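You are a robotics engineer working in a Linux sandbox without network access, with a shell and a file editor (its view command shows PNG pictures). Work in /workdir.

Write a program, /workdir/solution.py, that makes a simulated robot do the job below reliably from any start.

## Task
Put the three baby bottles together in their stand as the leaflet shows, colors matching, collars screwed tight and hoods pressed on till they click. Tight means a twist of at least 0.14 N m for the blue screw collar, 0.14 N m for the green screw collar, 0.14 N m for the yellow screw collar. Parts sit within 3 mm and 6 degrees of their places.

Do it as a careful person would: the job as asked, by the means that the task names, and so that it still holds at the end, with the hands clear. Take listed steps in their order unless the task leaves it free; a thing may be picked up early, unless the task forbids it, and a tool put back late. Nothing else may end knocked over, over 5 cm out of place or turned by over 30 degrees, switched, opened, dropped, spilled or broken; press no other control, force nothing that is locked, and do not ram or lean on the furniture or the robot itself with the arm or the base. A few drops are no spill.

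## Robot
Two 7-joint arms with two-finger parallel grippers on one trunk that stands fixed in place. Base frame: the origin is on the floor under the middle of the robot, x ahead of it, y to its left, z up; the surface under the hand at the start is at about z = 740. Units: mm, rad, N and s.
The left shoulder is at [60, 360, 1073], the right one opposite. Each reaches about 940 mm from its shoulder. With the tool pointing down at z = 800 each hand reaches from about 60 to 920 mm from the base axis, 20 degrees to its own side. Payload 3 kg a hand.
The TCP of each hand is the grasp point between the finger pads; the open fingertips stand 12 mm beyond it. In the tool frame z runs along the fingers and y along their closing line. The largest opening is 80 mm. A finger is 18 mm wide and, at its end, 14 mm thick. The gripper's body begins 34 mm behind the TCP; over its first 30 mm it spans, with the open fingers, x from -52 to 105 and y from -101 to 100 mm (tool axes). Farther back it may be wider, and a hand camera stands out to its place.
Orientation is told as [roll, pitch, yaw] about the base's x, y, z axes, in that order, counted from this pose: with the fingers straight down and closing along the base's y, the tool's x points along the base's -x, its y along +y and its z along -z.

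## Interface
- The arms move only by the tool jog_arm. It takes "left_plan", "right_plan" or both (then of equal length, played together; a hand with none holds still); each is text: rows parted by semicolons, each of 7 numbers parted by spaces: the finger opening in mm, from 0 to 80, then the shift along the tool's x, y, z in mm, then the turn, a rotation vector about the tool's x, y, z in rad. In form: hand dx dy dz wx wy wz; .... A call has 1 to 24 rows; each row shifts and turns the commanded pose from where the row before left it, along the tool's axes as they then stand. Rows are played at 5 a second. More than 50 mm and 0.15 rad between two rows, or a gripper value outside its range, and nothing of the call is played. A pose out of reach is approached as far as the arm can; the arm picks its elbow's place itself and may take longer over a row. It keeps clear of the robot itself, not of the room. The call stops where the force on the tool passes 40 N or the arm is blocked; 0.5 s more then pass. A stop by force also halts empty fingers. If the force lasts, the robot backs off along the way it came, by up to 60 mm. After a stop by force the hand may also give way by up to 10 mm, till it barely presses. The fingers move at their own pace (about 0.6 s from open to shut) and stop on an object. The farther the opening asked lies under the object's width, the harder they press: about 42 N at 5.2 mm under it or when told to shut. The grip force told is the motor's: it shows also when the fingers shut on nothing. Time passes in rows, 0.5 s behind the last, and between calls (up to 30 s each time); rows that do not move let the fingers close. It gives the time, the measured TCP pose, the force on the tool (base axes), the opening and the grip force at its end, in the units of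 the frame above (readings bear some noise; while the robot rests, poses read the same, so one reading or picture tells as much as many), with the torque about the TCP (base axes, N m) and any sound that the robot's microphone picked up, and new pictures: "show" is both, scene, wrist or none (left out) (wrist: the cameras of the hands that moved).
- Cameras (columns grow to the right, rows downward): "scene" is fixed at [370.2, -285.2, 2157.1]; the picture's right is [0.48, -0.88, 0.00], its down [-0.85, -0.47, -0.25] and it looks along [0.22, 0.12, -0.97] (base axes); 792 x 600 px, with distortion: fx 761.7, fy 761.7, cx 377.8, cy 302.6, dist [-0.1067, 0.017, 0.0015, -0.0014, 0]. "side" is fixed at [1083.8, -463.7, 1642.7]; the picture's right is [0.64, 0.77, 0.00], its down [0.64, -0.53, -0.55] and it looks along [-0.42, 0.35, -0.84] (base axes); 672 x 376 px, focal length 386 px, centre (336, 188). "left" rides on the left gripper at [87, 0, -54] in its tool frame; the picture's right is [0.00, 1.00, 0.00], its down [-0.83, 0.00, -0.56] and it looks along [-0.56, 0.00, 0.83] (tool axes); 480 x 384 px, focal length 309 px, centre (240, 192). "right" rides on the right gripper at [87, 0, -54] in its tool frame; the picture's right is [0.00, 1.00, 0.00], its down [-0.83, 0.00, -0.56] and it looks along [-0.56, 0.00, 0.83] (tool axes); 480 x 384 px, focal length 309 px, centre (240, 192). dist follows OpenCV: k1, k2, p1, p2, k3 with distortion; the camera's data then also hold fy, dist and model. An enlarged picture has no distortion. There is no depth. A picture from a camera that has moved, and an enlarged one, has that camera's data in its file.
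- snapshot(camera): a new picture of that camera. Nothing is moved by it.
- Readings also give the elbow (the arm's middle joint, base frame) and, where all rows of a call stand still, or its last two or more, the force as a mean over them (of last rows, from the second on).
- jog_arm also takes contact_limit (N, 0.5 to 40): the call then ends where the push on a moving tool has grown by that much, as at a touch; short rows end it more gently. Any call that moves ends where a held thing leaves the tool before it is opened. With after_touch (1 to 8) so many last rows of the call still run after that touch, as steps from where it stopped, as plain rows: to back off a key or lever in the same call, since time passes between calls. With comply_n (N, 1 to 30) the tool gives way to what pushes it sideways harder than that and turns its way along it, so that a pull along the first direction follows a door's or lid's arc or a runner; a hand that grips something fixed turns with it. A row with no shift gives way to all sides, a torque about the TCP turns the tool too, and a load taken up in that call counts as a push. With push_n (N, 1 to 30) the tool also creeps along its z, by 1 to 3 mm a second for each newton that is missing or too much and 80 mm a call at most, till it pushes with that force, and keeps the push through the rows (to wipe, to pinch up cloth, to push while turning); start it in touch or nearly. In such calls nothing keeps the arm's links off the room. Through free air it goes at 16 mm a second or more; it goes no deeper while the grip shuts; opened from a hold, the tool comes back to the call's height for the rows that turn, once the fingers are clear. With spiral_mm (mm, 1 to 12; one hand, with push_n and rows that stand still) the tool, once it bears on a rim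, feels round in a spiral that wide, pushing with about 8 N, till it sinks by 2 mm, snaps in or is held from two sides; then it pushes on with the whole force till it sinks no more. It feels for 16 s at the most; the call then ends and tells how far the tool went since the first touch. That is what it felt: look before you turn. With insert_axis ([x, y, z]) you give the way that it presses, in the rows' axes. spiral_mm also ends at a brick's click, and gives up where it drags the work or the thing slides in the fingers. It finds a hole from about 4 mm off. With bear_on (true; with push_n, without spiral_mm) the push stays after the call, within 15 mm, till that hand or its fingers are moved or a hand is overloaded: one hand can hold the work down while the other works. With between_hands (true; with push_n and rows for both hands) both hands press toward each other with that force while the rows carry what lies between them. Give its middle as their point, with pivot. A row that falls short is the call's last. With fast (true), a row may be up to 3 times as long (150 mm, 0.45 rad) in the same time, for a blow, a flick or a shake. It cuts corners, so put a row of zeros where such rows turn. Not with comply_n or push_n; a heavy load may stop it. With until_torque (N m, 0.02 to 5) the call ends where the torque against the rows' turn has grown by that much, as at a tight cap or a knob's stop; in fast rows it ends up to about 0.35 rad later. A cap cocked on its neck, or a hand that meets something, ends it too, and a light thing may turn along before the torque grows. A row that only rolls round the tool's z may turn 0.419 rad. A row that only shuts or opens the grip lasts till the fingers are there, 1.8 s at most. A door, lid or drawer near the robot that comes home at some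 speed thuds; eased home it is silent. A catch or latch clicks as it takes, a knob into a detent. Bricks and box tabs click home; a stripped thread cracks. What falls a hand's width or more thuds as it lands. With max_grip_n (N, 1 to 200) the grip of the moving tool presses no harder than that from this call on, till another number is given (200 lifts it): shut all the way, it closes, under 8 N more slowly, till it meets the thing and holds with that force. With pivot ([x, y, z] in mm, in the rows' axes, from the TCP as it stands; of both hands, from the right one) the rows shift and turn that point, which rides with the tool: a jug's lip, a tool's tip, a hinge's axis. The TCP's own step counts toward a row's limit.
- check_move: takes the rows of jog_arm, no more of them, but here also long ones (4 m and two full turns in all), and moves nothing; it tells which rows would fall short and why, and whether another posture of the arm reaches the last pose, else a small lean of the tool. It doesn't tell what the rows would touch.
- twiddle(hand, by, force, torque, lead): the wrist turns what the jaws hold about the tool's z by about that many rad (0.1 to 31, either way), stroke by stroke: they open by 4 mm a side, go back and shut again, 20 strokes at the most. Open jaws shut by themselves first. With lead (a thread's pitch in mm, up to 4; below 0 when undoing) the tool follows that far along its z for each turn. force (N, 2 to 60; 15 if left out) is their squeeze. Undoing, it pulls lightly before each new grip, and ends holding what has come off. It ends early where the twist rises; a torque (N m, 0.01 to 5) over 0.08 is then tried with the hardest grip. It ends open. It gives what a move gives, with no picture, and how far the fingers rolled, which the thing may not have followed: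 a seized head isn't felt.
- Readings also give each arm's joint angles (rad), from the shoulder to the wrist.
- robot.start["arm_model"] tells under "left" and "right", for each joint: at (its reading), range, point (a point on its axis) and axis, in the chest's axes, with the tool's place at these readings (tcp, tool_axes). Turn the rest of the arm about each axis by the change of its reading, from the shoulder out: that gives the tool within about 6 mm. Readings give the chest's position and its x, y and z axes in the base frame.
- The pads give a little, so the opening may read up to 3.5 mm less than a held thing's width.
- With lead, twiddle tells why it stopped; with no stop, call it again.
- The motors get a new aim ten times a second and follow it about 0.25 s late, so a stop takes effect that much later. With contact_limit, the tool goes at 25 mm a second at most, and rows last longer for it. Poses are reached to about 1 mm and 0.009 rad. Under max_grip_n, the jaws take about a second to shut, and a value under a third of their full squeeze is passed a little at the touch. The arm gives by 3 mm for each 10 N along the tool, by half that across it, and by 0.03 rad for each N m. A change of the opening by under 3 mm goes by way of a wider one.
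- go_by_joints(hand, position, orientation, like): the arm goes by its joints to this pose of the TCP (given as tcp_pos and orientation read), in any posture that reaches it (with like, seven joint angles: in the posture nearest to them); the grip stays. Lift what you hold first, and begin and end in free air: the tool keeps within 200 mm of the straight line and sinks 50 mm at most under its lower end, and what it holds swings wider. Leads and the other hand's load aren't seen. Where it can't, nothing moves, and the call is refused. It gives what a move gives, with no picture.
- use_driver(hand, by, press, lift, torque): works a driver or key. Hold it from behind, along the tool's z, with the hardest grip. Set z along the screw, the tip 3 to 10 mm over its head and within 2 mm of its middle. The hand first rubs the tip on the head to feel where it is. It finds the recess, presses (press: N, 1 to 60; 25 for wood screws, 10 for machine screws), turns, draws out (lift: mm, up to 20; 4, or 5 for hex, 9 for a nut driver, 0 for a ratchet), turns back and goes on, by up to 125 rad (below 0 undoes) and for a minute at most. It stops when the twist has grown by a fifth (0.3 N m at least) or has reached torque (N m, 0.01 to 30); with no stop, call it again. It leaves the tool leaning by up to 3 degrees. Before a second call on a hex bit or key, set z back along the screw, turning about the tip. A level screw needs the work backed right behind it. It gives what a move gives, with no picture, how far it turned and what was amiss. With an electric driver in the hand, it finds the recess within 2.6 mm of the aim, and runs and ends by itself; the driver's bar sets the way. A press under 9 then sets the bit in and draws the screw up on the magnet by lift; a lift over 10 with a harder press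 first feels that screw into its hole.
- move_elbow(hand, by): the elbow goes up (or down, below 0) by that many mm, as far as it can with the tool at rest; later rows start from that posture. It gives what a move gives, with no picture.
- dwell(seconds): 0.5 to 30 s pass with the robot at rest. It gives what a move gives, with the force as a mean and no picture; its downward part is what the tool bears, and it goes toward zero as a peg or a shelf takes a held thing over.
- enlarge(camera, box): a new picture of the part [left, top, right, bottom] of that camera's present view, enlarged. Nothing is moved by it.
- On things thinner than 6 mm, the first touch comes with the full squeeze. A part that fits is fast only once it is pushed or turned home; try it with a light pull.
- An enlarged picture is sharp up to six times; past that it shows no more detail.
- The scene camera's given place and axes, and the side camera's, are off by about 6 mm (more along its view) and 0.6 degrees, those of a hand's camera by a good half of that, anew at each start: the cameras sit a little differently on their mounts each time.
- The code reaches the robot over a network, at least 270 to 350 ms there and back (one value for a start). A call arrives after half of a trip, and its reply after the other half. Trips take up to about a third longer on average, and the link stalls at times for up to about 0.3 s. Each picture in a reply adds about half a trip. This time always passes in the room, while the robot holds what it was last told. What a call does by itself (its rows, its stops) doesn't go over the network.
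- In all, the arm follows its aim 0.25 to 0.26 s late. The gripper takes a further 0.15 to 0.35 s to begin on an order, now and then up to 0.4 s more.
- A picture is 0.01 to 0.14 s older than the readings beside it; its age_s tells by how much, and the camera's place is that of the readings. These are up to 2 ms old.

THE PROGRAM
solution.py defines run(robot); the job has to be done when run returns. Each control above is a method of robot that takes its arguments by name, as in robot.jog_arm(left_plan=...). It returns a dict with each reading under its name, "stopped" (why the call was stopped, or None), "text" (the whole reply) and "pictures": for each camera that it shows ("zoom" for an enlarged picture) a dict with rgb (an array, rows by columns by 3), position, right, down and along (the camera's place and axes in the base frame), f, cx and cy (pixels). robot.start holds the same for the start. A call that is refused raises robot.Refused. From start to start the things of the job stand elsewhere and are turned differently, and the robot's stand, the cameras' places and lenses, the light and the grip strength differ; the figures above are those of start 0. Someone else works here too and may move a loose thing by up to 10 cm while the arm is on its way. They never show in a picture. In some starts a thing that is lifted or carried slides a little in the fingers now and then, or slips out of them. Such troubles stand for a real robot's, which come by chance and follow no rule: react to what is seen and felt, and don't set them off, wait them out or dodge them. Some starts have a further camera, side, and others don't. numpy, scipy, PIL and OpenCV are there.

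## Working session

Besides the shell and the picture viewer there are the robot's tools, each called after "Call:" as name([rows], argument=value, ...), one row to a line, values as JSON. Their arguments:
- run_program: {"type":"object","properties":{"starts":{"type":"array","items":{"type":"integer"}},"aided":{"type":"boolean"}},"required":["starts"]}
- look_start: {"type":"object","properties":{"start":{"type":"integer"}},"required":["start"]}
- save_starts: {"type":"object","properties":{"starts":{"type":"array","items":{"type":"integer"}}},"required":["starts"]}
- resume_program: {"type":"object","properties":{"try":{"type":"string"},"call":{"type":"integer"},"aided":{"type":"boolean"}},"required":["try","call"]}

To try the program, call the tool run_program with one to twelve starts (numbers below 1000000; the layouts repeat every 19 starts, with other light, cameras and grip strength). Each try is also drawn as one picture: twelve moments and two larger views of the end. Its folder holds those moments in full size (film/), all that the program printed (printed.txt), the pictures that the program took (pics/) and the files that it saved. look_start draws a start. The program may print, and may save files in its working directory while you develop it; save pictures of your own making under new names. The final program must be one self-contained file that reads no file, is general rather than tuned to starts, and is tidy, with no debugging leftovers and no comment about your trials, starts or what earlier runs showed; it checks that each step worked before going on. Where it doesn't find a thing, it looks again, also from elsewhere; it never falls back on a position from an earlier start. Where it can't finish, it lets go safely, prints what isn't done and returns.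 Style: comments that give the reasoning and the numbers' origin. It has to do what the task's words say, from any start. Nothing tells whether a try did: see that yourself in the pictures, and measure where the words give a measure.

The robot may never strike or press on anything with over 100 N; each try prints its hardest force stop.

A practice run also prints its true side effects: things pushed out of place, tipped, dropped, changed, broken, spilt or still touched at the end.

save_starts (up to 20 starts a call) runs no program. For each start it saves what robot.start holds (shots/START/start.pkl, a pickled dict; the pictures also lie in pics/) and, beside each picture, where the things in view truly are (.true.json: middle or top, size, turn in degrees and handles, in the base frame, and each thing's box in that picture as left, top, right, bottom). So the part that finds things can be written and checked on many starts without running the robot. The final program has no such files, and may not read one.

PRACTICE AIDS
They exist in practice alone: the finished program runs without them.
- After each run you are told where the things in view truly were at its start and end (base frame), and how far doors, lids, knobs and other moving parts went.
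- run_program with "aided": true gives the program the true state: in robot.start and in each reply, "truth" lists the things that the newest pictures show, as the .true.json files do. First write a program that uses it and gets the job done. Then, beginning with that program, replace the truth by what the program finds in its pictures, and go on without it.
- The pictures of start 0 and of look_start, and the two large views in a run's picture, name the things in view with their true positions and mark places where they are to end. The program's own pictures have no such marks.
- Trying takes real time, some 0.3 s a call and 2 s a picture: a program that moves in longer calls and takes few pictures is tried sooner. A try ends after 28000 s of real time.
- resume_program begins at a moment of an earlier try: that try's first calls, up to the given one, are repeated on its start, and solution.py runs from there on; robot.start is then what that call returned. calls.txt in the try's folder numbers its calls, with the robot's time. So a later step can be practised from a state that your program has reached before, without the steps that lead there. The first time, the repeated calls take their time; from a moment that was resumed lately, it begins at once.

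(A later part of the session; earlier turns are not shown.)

```bash
cd /workdir; cat src/00_head.py src/10_things.py
```

```text
"""Put three baby bottles together in their stand.

The leaflet's order is kept: bottles into the rings of their colour, nipples
onto the necks, collars screwed on, hoods pressed on. Every part is a turned
body of one colour, so it is found and measured by fitting its known outline
to the colour edges in the hand cameras' pictures.

Units are mm, rad and N, in the base frame unless a name says otherwise.
"""
import collections
import contextlib
import copy
import itertools
from dataclasses import dataclass, replace

import cv2
import numpy as np
from scipy.ndimage import map_coordinates
from scipy.spatial.transform import Rotation

TABLE = 740.0
UP = np.array([0.0, 0.0, 1.0])
COLOURS = ("blue", "green", "yellow")


class Trouble(Exception):
    """A step did not go as planned; the caller may try it afresh."""


def unit(vector):
    return vector / np.linalg.norm(vector)


def turn(rotation_vector):
    return cv2.Rodrigues(np.asarray(rotation_vector, float))[0]


def turn_between(a, b):
    """The smallest rotation that takes the unit vector a to b."""
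    axis = np.array([a[1] * b[2] - a[2] * b[1], a[2] * b[0] - a[0] * b[2], a[0] * b[1] - a[1] * b[0]])
    sine = np.linalg.norm(axis)
    if sine < 1e-9:
        return np.eye(3) if a @ b > 0 else turn(np.pi * unit(np.cross(a, [0.6, 0.8, 0.0])))
    return turn(axis / sine * np.arctan2(sine, a @ b))


def lean_between(a, b):
    """That rotation as a rotation vector."""
    return Rotation.from_matrix(turn_between(a, b)).as_rotvec()


def heading(angle):
    return np.array([np.cos(angle), np.sin(angle), 0.0])


def gap(a, b):
    """The level distance between two points."""
    return float(np.hypot(a[0] - b[0], a[1] - b[1]))


def wrap(angle):
    return (angle + np.pi) % (2 * np.pi) - np.pi


# --------------------------------------------------------------------------
# The things
# --------------------------------------------------------------------------

def circles(profile, count=48):
    """Points on the circles (radius, height) of a turned body."""
    angle = np.linspace(0, 2 * np.pi, count, endpoint=False)
    return np.vstack([np.c_[r * np.cos(angle), r * np.sin(angle), np.full(count, z)]
                      for r, z in profile])


class Shape:
    """A turned body, as measured in close-up pictures.

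    `coloured` lists its coloured convex pieces, `clear` those of no colour, and
    `bore` the circles of a hole that one can look through. `crisp` is the share
    of its outline that shows as an edge of its colour.
    """

    def __init__(self, radius, height, coloured, clear=(), bore=(), crisp=1.0):
        self.radius, self.height, self.crisp = radius, height, crisp
        self.pieces = [circles(piece) for piece in coloured]
        self.clear = [circles(piece) for piece in clear]
        self.surface = np.vstack(self.pieces + self.clear)
        self.bore = [circles([circle]) for circle in bore]
        heights = [z for piece in coloured for _, z in piece]
        self.coloured_middle = (min(heights) + max(heights)) / 2


SHAPES = {
    "base": Shape(28, 6, [[(28, 0), (28, 6)]]),    # twelve of these cover the stand's 236 x 84 mm base
    "ring": Shape(29.6, 22, [[(29.6, 0), (29.6, 22)]], bore=[(26.5, 0), (26.5, 22)]),
    "bottle": Shape(24.5, 108, [[(25, 25), (25, 55)]], bore=[(25, 25), (25, 55)],
                    clear=[[(22, 0), (24.5, 4), (24.5, 86), (18.5, 96)], [(18.5, 96), (18.5, 108)]]),
    "nipple": Shape(17, 42, [[(12.6, 0), (12.6, 6)], [(16.8, 6), (16.8, 8.4)],
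                             [(13.3, 8.4), (13.3, 17), (11.2, 24), (5.8, 29.5)],
                             [(5.2, 29.5), (5.7, 37.5), (3.8, 41)]]),
    "collar": Shape(24, 16, [[(23.8, 0), (23.8, 10.5)], [(19.9, 10.5), (19.9, 16)]],
                    bore=[(14, 16), (19, 0)]),
    # The hood's gloss pales its flanks, so its colour fades out, or ends 1 mm short of them.
    "hood": Shape(24.5, 44, [[(24.4, 0), (24.2, 3)], [(22.9, 3), (22.4, 26), (20.2, 34.5), (15, 41.7)]], crisp=0.75),
}


@dataclass(eq=False)
class Thing:
    """A part or a ring: `foot` is the middle of its underside, `axis` points to its top."""
    kind: str
    colour: str
    foot: np.ndarray
    axis: np.ndarray = None
    lost: bool = False    # it is somewhere else, or may have tumbled

    def __post_init__(self):
        self.shape = SHAPES[self.kind]
        self.axis = UP if self.axis is None else self.axis

    def __str__(self):
        return self.kind if self.kind == "nipple" else f"{self.colour} {self.kind}"

    def place(self, points):
        """Points of the thing's own frame in the base frame."""
        if self.axis[2] == 1:
            return self.foot + points
        return self.foot + points @ turn_between(UP, self.axis).T

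    def at(self, height):
        return self.foot + height * self.axis

    @property
    def middle(self):
        return self.at(self.shape.height / 2)

    @property
    def tilt(self):
        return float(np.arccos(np.clip(self.axis[2], -1, 1)))

    @property
    def stands(self):
        return self.axis[2] == 1 and self.foot[2] == TABLE and not self.lost

    @property
    def top(self):
        return max(self.foot[2], self.at(self.shape.height)[2]) + self.shape.radius * np.hypot(*self.axis[:2])

    @property
    def bottom(self):
        return self.place(self.shape.surface)[:, 2].min()

    @property
    def footprint(self):
        """The radius of an upright post about its middle that contains it."""
        return np.hypot(self.shape.radius + self.shape.height / 2 * abs(self.axis[2]) * np.hypot(*self.axis[:2]),
                        self.shape.height / 2 * (1 - self.axis[2] ** 2))

    def hides(self, eye, points):
        """Which of the points lie behind it, taken as a slightly slimmer cylinder (a bottle without its neck)."""
        start, rays = eye - self.foot, points - eye
        height, climbs = start @ self.axis, rays @ self.axis
        ends = np.array([[0], [min(self.shape.height, 90)]])
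        enter, leave = np.sort(np.clip((ends - height) / (climbs + 1e-9), 0, 1), axis=0)
        start, rays = start - height * self.axis, rays - climbs[:, None] * self.axis
        nearest = np.clip(-(rays @ start) / (np.sum(rays * rays, axis=1) + 1e-9), enter, leave)
        return (enter < leave) & (np.linalg.norm(start + nearest[:, None] * rays, axis=1) < self.shape.radius - 1.5)

    def moved(self, shift, tip=(0, 0, 0), about=None):
        """A copy, tipped by a rotation vector about a point and then shifted."""
        rotation, about = turn(tip), self.foot if about is None else about
        return replace(self, foot=about + rotation @ (self.foot - about) + shift, axis=rotation @ self.axis)


@dataclass
class Leaflet:
    """The leaflet, an A3 sheet that leans back on a prop, as an obstacle."""
    middle: np.ndarray    # of its front edge on the table
    facing: float         # the direction in which it leans away

    WIDTH, HEIGHT, DEPTH, LEAN = 420, 265, 193, 0.47

    def clearance(self, points):
        x, y, z = np.moveaxis(points - self.middle, -1, 0)
        behind = x * np.cos(self.facing) + y * np.sin(self.facing)
        aside = y * np.cos(self.facing) - x * np.sin(self.facing)
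        before_sheet = z * np.sin(self.LEAN) - behind * np.cos(self.LEAN)
        # The prop's feet stand out 15 mm at the sides.
        return np.max([before_sheet, np.abs(aside) - self.WIDTH / 2 - 15, z - self.HEIGHT,
                       behind - self.DEPTH], axis=0)

    def hides(self, view, point):
        return self.clearance(np.linspace(view.position, point, 100)).min() < 0
```

```bash
cd /workdir; cat src/20_vision.py
```

```text
# --------------------------------------------------------------------------
# Seeing
# --------------------------------------------------------------------------

# The paints' RGB relative to the grey table's, read off pictures.
PAINT = {"blue": (0.61, 1, 1.46), "green": (0.58, 1, 0.59),
         "yellow": (1.28, 1, 0.32), "amber": (1.31, 1, 0.63)}
# Two colour differences that are zero for every grey, in light or shade.
CHROMA = np.array([[1, -1, 0], [0.5, 0.5, -1]], np.float32)


class View:
    """A picture and the camera that took it."""

    def __init__(self, picture):
        self.rgb = np.asarray(picture["rgb"], np.float32)
        self.size = np.array(self.rgb.shape[1::-1])
        self.position = np.array(picture["position"], float)
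        self.axes = np.array([picture[name] for name in ("right", "down", "along")], float)
        self.focal = np.array([picture["f"], picture.get("fy", picture["f"])], float)
        self.centre = np.array([picture["cx"], picture["cy"]], float)
        self.distortion = np.array(picture.get("dist", np.zeros(5)), float)
        self.signal, self.mask, self.grey = {}, {}, None
        self.known = []    # the things whose places were known when it was taken

    def corrected(self, error):
        """The same view with the camera shifted and turned, in its own axes, by error[:3] and error[3:]."""
        view = copy.copy(self)
        view.position = self.position + error[:3] @ self.axes
        view.axes = turn(error[3:]) @ self.axes
        return view

    def project(self, points):
        local = (points - self.position) @ self.axes.T
        flat = local[..., :2] / np.maximum(local[..., 2:], 1.0)
        if self.distortion.any():
            k1, k2, p1, p2, k3 = self.distortion
            x, y = flat[..., 0], flat[..., 1]
            rr = x * x + y * y
            radial = 1 + rr * (k1 + rr * (k2 + rr * k3))
            flat = np.stack([x * radial + 2 * p1 * x * y + p2 * (rr + 2 * x * x),
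                             y * radial + 2 * p2 * x * y + p1 * (rr + 2 * y * y)], -1)
        return flat * self.focal + self.centre

    def on_level(self, pixel, height):
        """Where the ray through a pixel meets a level plane; None if it runs too flat."""
        flat = ((np.asarray(pixel, float) - self.centre) / self.focal).reshape(1, 1, 2)
        ray = np.append(cv2.undistortPoints(flat, np.eye(3), self.distortion), 1) @ self.axes
        if ray[2] > -0.2 or height >= self.position[2]:
            return None
        return self.position + ray * (height - self.position[2]) / ray[2]

    def scale(self, point):
        """Pixels per mm at a point."""
        return self.focal[0] / max((point - self.position) @ self.axes[2], 20.0)

    def shows(self, pixels, border=2):
        return np.all((pixels >= border) & (pixels < self.size - 1 - border), axis=-1)

    def before(self, thing):
        """The known things that may hide this one; a ring is too low and open to."""
        return [other for other in self.known
                if other.kind != "ring" and (other.kind, other.colour) != (thing.kind, thing.colour)]

    def table_colour(self):
        """The median colour over the middle of the work area, which is mostly bare table."""
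        x, y = np.meshgrid(np.arange(620, 860, 6), np.arange(-450, 451, 6))
        pixels = self.project(np.c_[x.ravel(), y.ravel(), np.full(x.size, TABLE)])
        column, row = pixels[self.shows(pixels)].astype(int).T
        return np.median(self.rgb[row, column], axis=0)

    def sort_colours(self, table_colour):
        """Work out, for each paint, how much of it each pixel has (signal) and which pixels are of it (mask)."""
        rgb = cv2.GaussianBlur(self.rgb, (0, 0), 0.7) / table_colour.astype(np.float32)
        self.grey = rgb.mean(axis=2)
        chroma = rgb @ CHROMA.T
        strength = np.linalg.norm(chroma, axis=2) + 1e-6
        # The paints' saturation is 0.6 to 1; half of that cuts blurred edges in the middle and
        # leaves out what shimmers through a bottle. The offset quiets the grain in deep shade.
        vivid = strength / (self.grey + 0.05) > 0.28
        for name, paint in PAINT.items():
            self.signal[name] = chroma @ unit(CHROMA @ np.float32(paint))
            self.mask[name] = vivid & (self.signal[name] > np.cos(0.5) * strength)
        # Yellow and amber share their hue, but yellow has less than half as much blue as green.
        # Its blurred fringe is as pale as amber, so it takes in two pixels around it.
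        deep = self.mask["yellow"] & (rgb[..., 2] + 0.04 < 0.48 * (rgb[..., 1] + 0.04))
        deep = cv2.morphologyEx(deep.astype(np.uint8), cv2.MORPH_OPEN, np.ones((2, 2), np.uint8))
        near_deep = cv2.dilate(deep, np.ones((5, 5), np.uint8)) > 0
        self.mask["yellow"] &= near_deep
        self.mask["amber"] &= ~near_deep


class Outline:
    """The convex outline that some points have in a picture."""

    def __init__(self, points, pixels):
        order = cv2.convexHull(pixels.astype(np.float32), returnPoints=False)[:, 0]
        self.points, self.pixels = points[order], pixels[order]
        side = np.roll(self.pixels, -1, axis=0) - self.pixels
        self.lengths = np.linalg.norm(side, axis=1) + 1e-9
        self.normals = np.c_[side[:, 1], -side[:, 0]] / self.lengths[:, None]

    def outside(self, pixels):
        """How far pixels lie outside (below 0: inside)."""
        return (pixels @ self.normals.T - np.sum(self.pixels * self.normals, axis=1)).max(axis=1)

    def samples(self):
        """Points of the body and outward normals, some three pixels apart along the outline."""
        run = np.r_[0, np.cumsum(self.lengths)]
        where = np.linspace(0, run[-1], int(np.clip(run[-1] / 3, 12, 120)), endpoint=False)
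        side = np.searchsorted(run, where, side="right") - 1
        share = ((where - run[side]) / self.lengths[side])[:, None]
        following = np.roll(self.points, -1, axis=0)
        return self.points[side] * (1 - share) + following[side] * share, self.normals[side]

    def drawn(self, low, high):
        """Which pixels of the box from `low` to `high` lie inside."""
        corners = np.int32(np.clip(self.pixels - low, -5000, 5000) * 16)
        return cv2.fillConvexPoly(np.zeros((high - low)[::-1], np.uint8), corners, 1, shift=4) > 0


def outlines(view, thing):
    """The outlines of a thing's coloured pieces, and those whose common part is cut out of them."""
    bore = thing.shape.bore
    if thing.shape.clear:
        # The band's inside pales behind the clear plastic, so it is open at the end that faces the camera.
        height = (view.position - thing.foot) @ thing.axis
        bore = bore[:1] if height < bore[0][0, 2] else bore[1:] if height > bore[1][0, 2] else []
    return [[Outline(points, view.project(thing.place(points))) for points in group]
            for group in (thing.shape.pieces, bore)]


def contour(view, thing):
    """Points (in the thing's frame) where its colour should end, and the way out of it in the picture."""
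    pieces, holes = outlines(view, thing)
    points, normals = [], []
    for outline in pieces + holes:
        point, normal = outline.samples()
        pixels = view.project(thing.place(point))
        keep = view.shows(pixels)
        if outline in pieces:
            for other in pieces:
                keep &= other.outside(pixels) > -0.3
            if holes:
                keep &= np.max([hole.outside(pixels) for hole in holes], axis=0) > 2
        else:
            normal = -normal
            keep &= np.min([piece.outside(pixels) for piece in pieces], axis=0) < -2
            for other in holes:
                keep &= other.outside(pixels) < 0.3
        points.append(point[keep])
        normals.append(normal[keep])
    points, normals = np.vstack(points), np.vstack(normals)
    placed, keep = thing.place(points), np.ones(len(points), bool)
    for other in view.before(thing):
        keep &= ~other.hides(view.position, placed)
    return points[keep], normals[keep]


def sample(image, pixels, order=1):
    return map_coordinates(image, [pixels[..., 1], pixels[..., 0]], order=order, mode="nearest")


def find_edges(view, thing, reach):
    """Search `reach` mm to both sides of the contour for where the thing's colour really ends.

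    Gives the contour points with an edge, their normals, the edges' pixels and
    the number of points that were tried.
    """
    points, normals = contour(view, thing)
    pixels = view.project(thing.place(points))
    span = max(reach * view.scale(thing.at(thing.shape.coloured_middle)), 2.0)
    steps = np.arange(-span - 1, span + 1.01, 0.5)
    lines = pixels[:, None] + steps[:, None] * normals[:, None]
    ahead = normals[:, None]
    signal, mask = view.signal[thing.colour], view.mask[thing.colour].view(np.uint8)
    fall = sample(signal, lines - ahead) - sample(signal, lines + ahead)
    # Shading makes steps inside a colour too; an edge has the paint behind it and none before it.
    is_edge = (sample(mask, lines - 2 * ahead, 0) > 0) & (sample(mask, lines + 3 * ahead, 0) == 0)
    best = np.argmax((fall * is_edge)[:, 1:-1], axis=1) + 1
    index = np.arange(len(points))
    before, peak, after = (fall[index, best + k] for k in (-1, 0, 1))
    found = is_edge[index, best] & (peak > 0.02) & (peak >= before) & (peak >= after)
    offset = steps[best] + 0.25 * (before - after) / np.minimum(before - 2 * peak + after, -1e-6)
    return points[found], normals[found], (pixels + offset[:, None] * normals)[found], len(points)


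def fit(model, spread, reaches=(6, 3, 1.5)):
    """Find the numbers x for which model(x), a list of (view, thing), fits the colour edges best.

    `spread` tells how far from zero each number is expected to lie. Also gives,
    for each pair, the share of its contour that lies on an edge.
    """
    spread = np.asarray(spread, float)
    x = np.zeros(len(spread))
    for reach in reaches:
        edges = [find_edges(view, thing, reach) for view, thing in model(x)]

        def misses(x):
            return [np.sum((view.project(thing.place(points)) - pixels) * normals, axis=1)
                    for (view, thing), (points, normals, pixels, _) in zip(model(x), edges)]

        start = np.concatenate(misses(x))
        slopes = np.stack([(np.concatenate(misses(x + step)) - start) * 100
                           for step in np.diag(spread / 100)], axis=1)
        step, weights = np.zeros(len(x)), np.ones(len(start))
        for _ in range(8):
            # Neighbouring edges err together, so each counts as if it were good to two pixels.
            weighted = slopes.T * weights / 2.0 ** 2
            step = -np.linalg.solve(weighted @ slopes + np.eye(len(x)), weighted @ start + x / spread)
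            miss = np.abs(start + slopes @ step)
            usual = max(1.5 * np.median(miss), 0.5) if len(miss) else 1.0
            weights = 1 / (1 + (miss / usual) ** 2) ** 2
        x = x + step * spread
    shares = [np.sum(np.abs(miss) < max(1.0, view.scale(thing.foot))) / max(tried * thing.shape.crisp, 20)
              for miss, (view, thing), (*_, tried) in zip(misses(x), model(x), edges)]
    return x, np.minimum(shares, 1)


def overlap(view, thing):
    """How well the thing's drawn shape and its colour's pixels there agree, from 0 to 1."""
    pieces, holes = outlines(view, thing)
    corners = np.vstack([piece.pixels for piece in pieces])
    if view.shows(corners).mean() < 0.75:
        return 0.0
    halo = max(4 * view.scale(thing.foot), 3)
    low = np.maximum(corners.min(axis=0) - halo, 0).astype(int)
    high = np.minimum(corners.max(axis=0) + halo + 1, view.size).astype(int)
    body = np.any([piece.drawn(low, high) for piece in pieces], axis=0)
    telling = cv2.distanceTransform(np.uint8(~body), cv2.DIST_L2, 3) < halo
    if holes:
        body &= ~np.all([hole.drawn(low, high) for hole in holes], axis=0)
    rim = thing.place(np.vstack([piece.points for piece in pieces]))
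    for other in view.before(thing):
        if other.hides(view.position, rim).any():
            telling &= ~Outline(other.shape.surface, view.project(other.place(other.shape.surface))).drawn(low, high)
    seen = view.mask[thing.colour][low[1]:high[1], low[0]:high[0]]
    # With less than half of it in view, the picture tells that much less.
    return np.sum(body & seen & telling) / max(np.sum((body | seen) & telling), np.sum(body) / 2, 1)


def settle(view, thing, reaches=(6, 3, 1.5)):
    """Slide a standing thing over its level onto its edges; gives it and the share that fits."""
    x, shares = fit(lambda x: [(view, thing.moved([*x, 0]))], [20, 20], reaches)
    return thing.moved([*x, 0]), shares[0]


def blobs(view, mask):
    """The middles of a mask's patches; a long patch may be two things and gives its ends too."""
    count, labels, stats, middles = cv2.connectedComponentsWithStats(mask.view(np.uint8))
    for index in range(1, count):
        point = view.on_level(middles[index], TABLE + 20)
        if point is None or not in_work_area(point):
            continue
        # Parts show 400 to 3500 square mm of their paint.
        area = stats[index, cv2.CC_STAT_AREA] / view.scale(point) ** 2
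        if 120 < area < 12000:
            yield middles[index]
            pixels = np.argwhere(labels == index)[:, ::-1] - middles[index]
            variance, directions = np.linalg.eigh(np.cov(pixels.T))
            if area > 1200 and variance[1] > 2 * variance[0]:
                yield from (middles[index] + side * np.sqrt(variance[1]) * directions[:, 1] for side in (-1, 1))


def in_work_area(point):
    """Ahead of the robot and within the 940 mm that an arm reaches, with some to spare."""
    return point[0] > 400 and np.hypot(point[0] - 60, abs(point[1]) - 360) < 1000


def detect(view, kind, colour):
    """All places where an upright thing of this kind and colour fits the picture, and how well.

    A thing in plain view scores over 0.5, another kind of thing in its place under 0.4.
    """
    level = TABLE + SHAPES["base"].height if kind == "ring" else TABLE
    found = []
    for pixel in blobs(view, view.mask[colour]):
        middle = view.on_level(pixel, level + SHAPES[kind].coloured_middle)
        if middle is None:
            continue
        if kind == "bottle":
            # Only the near side of the band shows, and its middle lies 19 mm before the axis.
            middle[:2] += 19 * unit(middle[:2] - view.position[:2])
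        thing, share = settle(view, Thing(kind, colour, np.array([*middle[:2], level])), (10, 4, 2))
        score = share * overlap(view, thing) if share > 0.5 else 0
        if score > 0.45:
            found.append((thing, score))
    return found


def strays(view, colour):
    """The mask of the pixels of one colour that belong to no known thing."""
    claimed = np.zeros(view.size[::-1], bool)
    for thing in view.known:
        if thing.colour == colour and (thing.middle - view.position) @ view.axes[2] > 40:
            for piece in outlines(view, thing)[0]:
                claimed |= piece.drawn(np.zeros(2, int), view.size)
    return view.mask[colour] & (cv2.dilate(np.uint8(claimed), np.ones((7, 7), np.uint8)) == 0)


def clear_edges(view, thing):
    """How plainly the outline of a bottle's clear body shows as steps of brightness, from 0 to 1."""
    steps = []
    for piece in thing.shape.clear:
        points, normals = Outline(piece, view.project(thing.place(piece))).samples()
        pixels = view.project(thing.place(points))
        # The outline is placed by the short band, so its far ends may be a few pixels off.
        lines = sample(view.grey, pixels[:, None] + np.arange(-4, 5)[:, None] * normals[:, None])
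        steps.append(np.minimum(np.abs(lines[:, 3:] - lines[:, :-3]).max(axis=1) / 0.15, 1) * view.shows(pixels))
    return np.concatenate(steps).mean()


def locate(views, part, near, leaflet):
    """Find a part near a point, however it lies, in pictures from several sides; gives it and how well it fits."""
    steps = np.arange(-120, 121, 5)
    grid = np.stack(np.meshgrid(near[0] + steps, near[1] + steps, TABLE + np.arange(8, 170, 5)), -1).reshape(-1, 3)
    # Its colour's middle is where the lines of sight through the stray patches meet, but for those that end
    # on the leaflet's pictures.
    votes = np.zeros(len(grid))
    for view in views:
        pixels, rays = view.project(grid), grid - view.position
        patches = cv2.GaussianBlur(np.float32(strays(view, part.colour)), (0, 0), 16 * view.scale(near))
        ends = view.position + rays * (TABLE - view.position[2]) / rays[:, 2:]
        votes += np.sqrt(sample(patches, pixels)) * view.shows(pixels) * (not leaflet or leaflet.clearance(ends) > 0)
    middle = grid[np.argmax(votes)]

    def agreement(thing):
        sunk = TABLE - 2 - thing.place(np.vstack(thing.shape.pieces))[:, 2].min()
        return np.mean([overlap(view, thing) for view in views]) - 0.03 * max(sunk, 0)

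    def refined(thing):
        across = turn_between(UP, thing.axis)[:, :2]

        def model(x):
            moved = thing.moved(x[:3], across @ x[3:], middle)
            return [(view, moved) for view in views]

        x, shares = fit(model, [10, 10, 10, 0.4, 0.4], (10, 7, 5, 3, 2, 1.5))
        return model(x)[0][1], shares.mean() * agreement(model(x)[0][1])

    axes = [np.cos(tilt) * UP + np.sin(tilt) * heading(angle) for tilt in np.linspace(0, np.pi, 7)
            for angle in np.linspace(0, 2 * np.pi, max(int(14 * np.sin(tilt)), 1), endpoint=False)]
    guesses = [Thing(part.kind, part.colour, middle - part.shape.coloured_middle * axis, axis) for axis in axes]
    guesses.sort(key=lambda guess: -sum(overlap(view, guess) for view in views))
    best = max(map(refined, guesses[:12] + [guess for guess in guesses[12:] if abs(guess.axis[2]) > 0.99]),
               key=lambda result: result[1])
    # A fit can get stuck some 0.3 rad off, so the best one is tipped to all sides and tried again.
    tips = [turn_between(UP, best[0].axis) @ (0.3 * heading(angle)) for angle in np.arange(6) * np.pi / 3]
    thing, score = max([best] + [refined(best[0].moved(0, tip, middle)) for tip in tips], key=lambda result: result[1])
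    if thing.shape.clear:
        # The band looks the same either way round; only the clear body tells where the neck is.
        flipped = replace(thing, foot=thing.at(2 * thing.shape.coloured_middle), axis=-thing.axis)
        thing = max(thing, flipped, key=lambda bottle: np.mean([clear_edges(view, bottle) for view in views])
                    - 0.03 * max(TABLE - 4 - bottle.bottom, 0))
    return thing, score


def find_leaflet(views):
    """Find the leaflet's front edge: 420 mm of white with bare table before it. None if there is none.

    The pictures are laid flat onto the table and averaged. That keeps the edge,
    which lies on the table, and fades the white bottles and arms, which each
    picture casts elsewhere.
    """
    cell, half, centre = 4.0, 170, np.array([900.0, 0.0, TABLE])
    steps = (np.arange(2 * half + 1) - half) * cell
    grid = centre + np.stack([*np.meshgrid(steps, steps), np.zeros((len(steps),) * 2)], axis=-1)
    total, count = np.zeros((2, *grid.shape[:2]), np.float32)
    for view in views:
        pixels = view.project(grid)
        grey = sample(view.grey, pixels)
        telling = view.shows(pixels) & (grey > 0.55)    # darker than that are the fingers
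        total += telling * np.clip((grey - 1.3) / 0.2, -1, 1)    # paper is 1.5 to 2 times as bright as the table
        count += telling
    white = total / np.maximum(count, 1)
    best, leaflet = 1.2, None
    for facing in np.radians(np.arange(-60, 61, 1.5)):
        turned = cv2.warpAffine(white, cv2.getRotationMatrix2D((half, half), np.degrees(facing), 1), white.shape)
        strips = cv2.blur(turned, (5, int(Leaflet.WIDTH / cell)))
        # The sheet goes on for far behind its edge, unlike the stand's white base,
        # and has table to both sides of it, unlike the wall.
        score = 0.7 * np.roll(strips, -3, 1) + 0.3 * np.roll(strips, -26, 1) - np.roll(strips, 3, 1)
        patches = np.roll(cv2.blur(turned, (5, 12)), -3, 1)
        score -= 0.5 * np.maximum(np.roll(patches, 62, 0), np.roll(patches, -62, 0))
        # It is put up to be read, so it stands ahead of the robot.
        score[np.hypot(*np.meshgrid(1.8 * steps, steps)) > 450] = 0
        row, column = np.unravel_index(np.argmax(score), score.shape)
        if score[row, column] > best:
            best = score[row, column]
            leaflet = Leaflet(centre + turn(facing * UP) @ [steps[column], steps[row], 0], facing)
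    return leaflet
```

```bash
cd /workdir; cat src/30_arm.py; cat dev/build.sh dev/v.sh dev/y3.py
```

```text
# --------------------------------------------------------------------------
# Moving
# --------------------------------------------------------------------------

TOOL_DOWN = np.diag([-1.0, 1.0, -1.0])
GIVE = 0.55    # mm that the commanded pose lies deeper than the tool for each newton of push
TOUCH = 4      # N; well over the 1.5 N that the force reading wanders
EMPTY = 4      # mm; fingers shut farther than this hold nothing, as no part is thinner than 10 mm
SPARE_OPENING = 14    # mm; 7 to each side of a part


@dataclass
class Pose:
    """A pose of the tool: turned by `yaw` while it points down, then tipped by the rotation vector `lean`."""
    position: np.ndarray
    yaw: float
    lean: np.ndarray

    @classmethod
    def tilted(cls, position, yaw, tilt=0.0):
        """Tipped about the closing line, so the pads stay upright; above 0 the camera's side goes down."""
        return cls(np.array(position, float), yaw, tilt * heading(yaw - np.pi / 2))

    @property
    def axes(self):
        return turn(self.lean) @ turn(self.yaw * UP) @ TOOL_DOWN

    def shifted(self, shift):
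        return replace(self, position=self.position + shift)

    def at_height(self, height):
        return replace(self, position=np.array([*self.position[:2], height]))

    def drawn_back(self, distance):
        return self.shifted(-distance * self.axes[:, 2])

    def towards(self, other, share):
        return Pose(self.position + share * (other.position - self.position),
                    self.yaw + share * (other.yaw - self.yaw), self.lean + share * (other.lean - self.lean))

    def twist_to(self, other):
        return abs(other.yaw - self.yaw) + np.linalg.norm(other.lean - self.lean)

    def carry(self, thing):
        """A thing given in the tool's frame, in the base frame."""
        return replace(thing, foot=self.position + self.axes @ thing.foot, axis=self.axes @ thing.axis)

    def take(self, thing):
        """A thing given in the base frame, in the tool's frame."""
        return replace(thing, foot=(thing.foot - self.position) @ self.axes, axis=thing.axis @ self.axes)


class Arm:
    """One arm with its hand and camera."""

    # From the arm's model: the lengths from shoulder to elbow and on to the wrist.
    UPPER_ARM, FOREARM = 326.5, 392.5

    def __init__(self, robot, side):
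        self.robot, self.side = robot, side
        self.sign = 1 if side == "left" else -1
        self.shoulder = np.array([60.0, 360.0 * self.sign, 1073.0])
        self.camera_error = np.zeros(6)
        self.table_colour = None
        self.sightings = []    # its first pictures of the table
        self.held = None       # the thing between the fingers, in the tool's frame
        self.heard = ""
        self.read(robot.start)
        self.opening = min(self.width, 80.0)

    # ---- what the arm can do

    def bearing(self, point):
        return np.arctan2(point[1] - self.shoulder[1], point[0] - self.shoulder[0])

    def middle_yaw(self, point):
        """The yaw at which the last joint is in the middle of its +-2.87 rad."""
        return self.bearing(point) - self.sign * np.pi / 4

    def wrist(self, pose):
        """By the arm's model it lies 207 mm behind the TCP, and 88 mm off the tool's axis toward the shoulder."""
        along = pose.axes[:, 2]
        flange = pose.position - 207 * along
        inward = self.shoulder - flange
        return flange + 88 * unit(inward - (inward @ along) * along)

    def reserve(self, pose):
        """How much farther the arm could stretch at this pose."""
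        return self.UPPER_ARM + self.FOREARM - np.linalg.norm(self.wrist(pose) - self.shoulder)

    def highest_elbow(self, wrist):
        """Where the elbow is when it is raised: the middle of the circle it can swing on, and the way up from there."""
        distance = min(np.linalg.norm(wrist - self.shoulder), self.UPPER_ARM + self.FOREARM - 0.1)
        line = unit(wrist - self.shoulder)
        along = (distance ** 2 + self.UPPER_ARM ** 2 - self.FOREARM ** 2) / (2 * distance)
        return self.shoulder + along * line, np.sqrt(self.UPPER_ARM ** 2 - along ** 2) * unit(UP - line[2] * line)

    def pose_of(self, position, axes):
        lean = lean_between(-UP, axes[:, 2])
        level = turn(lean).T @ axes @ TOOL_DOWN
        middle = self.middle_yaw(position)
        return Pose(np.array(position, float), middle + wrap(np.arctan2(level[1, 0], level[0, 0]) - middle), lean)

    # ---- readings

    def read(self, reply, as_planned=False):
        self.heard += " ".join(line for line in reply["text"].splitlines() if line.startswith("heard"))
        self.force = np.array(reply.get(f"{self.side}_mean force", reply[f"{self.side}_contact_force"]), float)
        self.width = reply[f"{self.side}_width"]
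        self.elbow = np.array(reply[f"{self.side}_elbow"], float)
        axes = Rotation.from_euler("xyz", reply[f"{self.side}_orientation"]).as_matrix() @ TOOL_DOWN
        self.pose = self.pose_of(reply[f"{self.side}_tcp_pos"], axes)
        # Rows start from the commanded pose, which isn't told. Counting the rows gives it best, since the
        # joints' play keeps the tool up to 3 mm from it; after a stop or a push only the readings tell.
        self.push = self.force[2] if self.force[2] > 2 else 0.0
        felt = self.pose.shifted(-GIVE * self.push * UP)
        if not as_planned or np.linalg.norm(self.aim.position - felt.position) > 6 or self.aim.twist_to(felt) > 0.02:
            self.aim = felt

    @property
    def clicked(self):
        return "snap" in self.heard or "click" in self.heard

    def look(self):
        view = View(self.robot.snapshot(camera=self.side)["pictures"][self.side])
        if self.table_colour is None:
            self.table_colour = view.table_colour()
        view.sort_colours(self.table_colour)
        return view.corrected(self.camera_error)

    # ---- moves

    def play(self, poses, opening=None, **options):
        """Play one row for each pose; gives why the arm was stopped, or None."""
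        self.opening = float(np.clip(self.opening if opening is None else opening, 0, 80))
        for first in range(0, len(poses), 24):
            rows, before = [], self.aim
            for pose in poses[first:first + 24]:
                axes = self.aim.axes
                row = [self.opening, *((pose.position - self.aim.position) @ axes),
                       *Rotation.from_matrix(axes.T @ pose.axes).as_rotvec()]
                rows.append(" ".join(f"{value:.5f}" for value in row))
                self.aim = pose
            try:
                reply = self.robot.jog_arm(**{f"{self.side}_plan": "; ".join(rows)}, **options)
            except self.robot.Refused as refusal:
                self.aim = before
                raise Trouble(f"the {self.side} arm refused a move ({refusal})") from refusal
            stopped = reply["stopped"]
            self.read(reply, as_planned=not stopped and "push_n" not in options)
            if self.held and (self.width < EMPTY or "left the tool" in (stopped or "")):
                raise Trouble(f"the {self.held} slipped in the {self.side} hand")
            if stopped:
                return stopped
        return None

    def path(self, corners, stride, twist=0.14):
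        """Poses in straight lines through the corners. The arm follows late, so it rests for a row at sharp ones."""
        poses, last, direction = [], self.aim, np.zeros(3)
        for corner in corners:
            leg = corner.position - last.position
            rows = max(np.linalg.norm(leg) / stride, last.twist_to(corner) / twist)
            if rows > 1e-3:
                if leg @ direction < 0.7 * np.linalg.norm(leg) * np.linalg.norm(direction):
                    poses.append(last)
                count = int(np.ceil(rows))
                poses += [last.towards(corner, (k + 1) / count) for k in range(count)]
                last, direction = corner, leg
        return poses + [last, last]

    def move(self, corners, opening=None, stride=48):
        """Move through free air; with a part at half the speed, so it doesn't fly far if it slips."""
        goal = corners[-1]
        # The rows run along the tool's axes, which are known to 0.02 rad.
        allowance = 10 + 0.02 * np.linalg.norm(goal.position - self.aim.position)
        stopped = self.play(self.path(corners, min(stride, 25) if self.held else stride), opening)
        if stopped:
            raise Trouble(f"the {self.side} arm was {stopped}")
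        if np.linalg.norm(self.pose.position - goal.position) > allowance or self.pose.twist_to(goal) > 0.07:
            raise Trouble(f"the {self.side} arm fell short of its goal")

    def raise_elbow(self):
        """The elbow creeps sideways from move to move; left alone, the forearm would come down among the parts."""
        middle, upward = self.highest_elbow(self.wrist(self.pose))
        if unit(self.elbow - middle) @ unit(upward) < np.cos(0.5):
            try:
                self.read(self.robot.move_elbow(hand=self.side, by=float((middle + upward - self.elbow)[2] + 5)), True)
            except self.robot.Refused:
                print(f"The {self.side} elbow can't be raised here.")

    def roll(self, yaw):
        """Turn an upright hand on the spot, which the robot allows to go three times as fast."""
        if self.play(self.path([replace(self.aim, yaw=yaw)], 1, 0.4)):
            raise Trouble(f"the {self.side} hand was stopped as it turned")

    def feel(self, goal, limit=TOUCH, stride=10):
        """Move slowly until the push has grown by `limit`; tells whether it touched something."""
        stopped = self.play(self.path([goal], stride), contact_limit=limit)
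        if stopped and "force" not in stopped:
            raise Trouble(f"the {self.side} arm was {stopped}")
        return bool(stopped)

    def approach(self, offset, goal, clear, exact, side=UP):
        """Bring the tool's point `offset` to `goal` from one side; tells whether something was touched on the way.

        The joints' play stays where it is as long as the arm keeps going one way, so the aim
        is corrected in steps, to be within `exact` mm of the line at `clear` mm before the goal.
        """
        def miss(height):
            return goal + height * side - self.pose.position - self.pose.axes @ offset

        for step, height in enumerate((clear + 14, clear + 8, clear + 3)):
            if step > 0 and np.linalg.norm(np.cross(miss(height), side)) < exact:
                break
            if self.feel(self.aim.shifted(miss(height))):
                return True
        return self.feel(self.aim.shifted(miss(0)), stride=3)

    def grip(self, opening, force=200):
        self.play([self.aim], opening, max_grip_n=force)

    def release(self):
        """Take the push off first, so the hand doesn't drop when it opens."""
        self.held = None
        if self.push:
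            self.play([self.aim.shifted(GIVE * (self.push - 1) * UP)] * 2)
        if self.opening == 0:
            self.grip(self.width + SPARE_OPENING)

#!/bin/bash
# build.sh        -> dev build with spy ; build.sh final -> plain
cd /workdir; cat src/*.py > solution.py
if [ "$1" != final ]; then cat dev/hook.py "$@" >> solution.py; else sed -i '/^ *note(.*)$/d' solution.py; fi
python3 -m py_compile solution.py && wc -l solution.py
#!/bin/bash
# v.sh RUN_START from to [width]: compact view of full.txt between call numbers, e.g. v.sh 19_4 10 50
d=/workdir/runs/$(printf %03d $((10#${1%_*})))_start${1#*_}
awk -v a=${2:-0} -v b=${3:-99999} '/^#/{n=substr($1,2)+0} n>=a&&n<=b' $d/full.txt | sed "s/ snapshot {'camera': '\(.\)[a-z]*'}/ pic \1/; s/{'contact_limit': \([0-9]*\)}/cl\1/; s/'//g; s/, /,/g; s/stopped in row \([0-9]*\) ([a-z]* hand): the/r\1/; s/; the commanded pose.*//; s/ on the tool changed by as much as was asked//; s/ \+$//; s/  */ /g; s/ t=[0-9.]*//; s/max_grip_n/g/" | tr '\n' '~' | sed 's/~ T:/ |/g' | tr '~' '\n' | cut -c1-${4:-220}
# drops over the stack, and knocks
def _run(robot):
    job=Job(robot); sp=robot.start['truth']
    st=[t for t in sp if 'stand' in t['name']][0]; k=int(st['centre'][0]+st['centre'][1]); rng=np.random.default_rng(k)
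    chores=job.chores; done=[]; dropped=[]
    lower=job.lower
    def lower2(arm,foot,yaw,entry,beyond):
        if foot[2]>TABLE+3 and dropped.count(arm.held.kind)<2 and str(arm.held)+str(foot[:2].round(-1)) not in dropped:
            dropped.extend([arm.held.kind,str(arm.held)+str(foot[:2].round(-1))])
            arm.move([arm.aim.shifted(np.array([*rng.normal(0,1.5,2),-rng.uniform(0,22)]))])
            print('DROP',arm.held); h=arm.held; arm.held=None; arm.grip(min(arm.width+12,80)); arm.move([arm.aim.shifted(10*UP)]); arm.grip(0,25); arm.held=h
            raise Trouble('dropped on purpose')
        return lower(arm,foot,yaw,entry,beyond)
    job.lower=lower2
    def knock(colour,angle):
        stack=job.table.stacks[colour]; top=stack[-1]; arm,_=job.survey_stack(colour,HOVER)
        d=heading(angle); z=TABLE+{'bottle':105,'nipple':126,'collar':128,'hood':135}[top.kind]
        yaw=arm.middle_yaw(top.foot)+wrap(2*(angle-arm.middle_yaw(top.foot)))/2
        r={'bottle':20,'nipple':14,'collar':20,'hood':23}[top.kind]
        p=Pose.tilted([*(top.foot-(r+9+4)*d)[:2],z],yaw)
        arm.move([p.at_height(TABLE+200)],0); arm.move([p],stride=15)
        arm.move([p.shifted((z-TABLE)/5.6*d)],stride=12); arm.move([p.shifted(10*d),p.shifted(10*d).at_height(TABLE+200)],stride=20)
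        arm.grip(60); job.unchecked.add(colour); note('KNOCKED',colour,top.kind,angle); job.look(arm)
    def mine():
        if job.table:
            c=list(job.table.stacks)[1]; s=job.table.stacks[c]
            stage={2:'bottle',4:'screw' if s[-1] in job.fast else None}.get(len(s))
            if stage and not job.unchecked-{x for x in COLOURS if len(job.table.stacks[x])==1} and done.count(stage)<2 and not any(a.held for a in job.arms):
                done.append(stage); line=job.table.rings[2].foot-job.table.rings[0].foot
                yield 'knock',knock,c,np.arctan2(line[1],line[0])+np.pi/2+rng.uniform(-.7,.7)+np.pi*len(done)
        yield from chores()
    job.chores=mine
    try: job.work()
    finally: job.chores=chores; job.finish()
```

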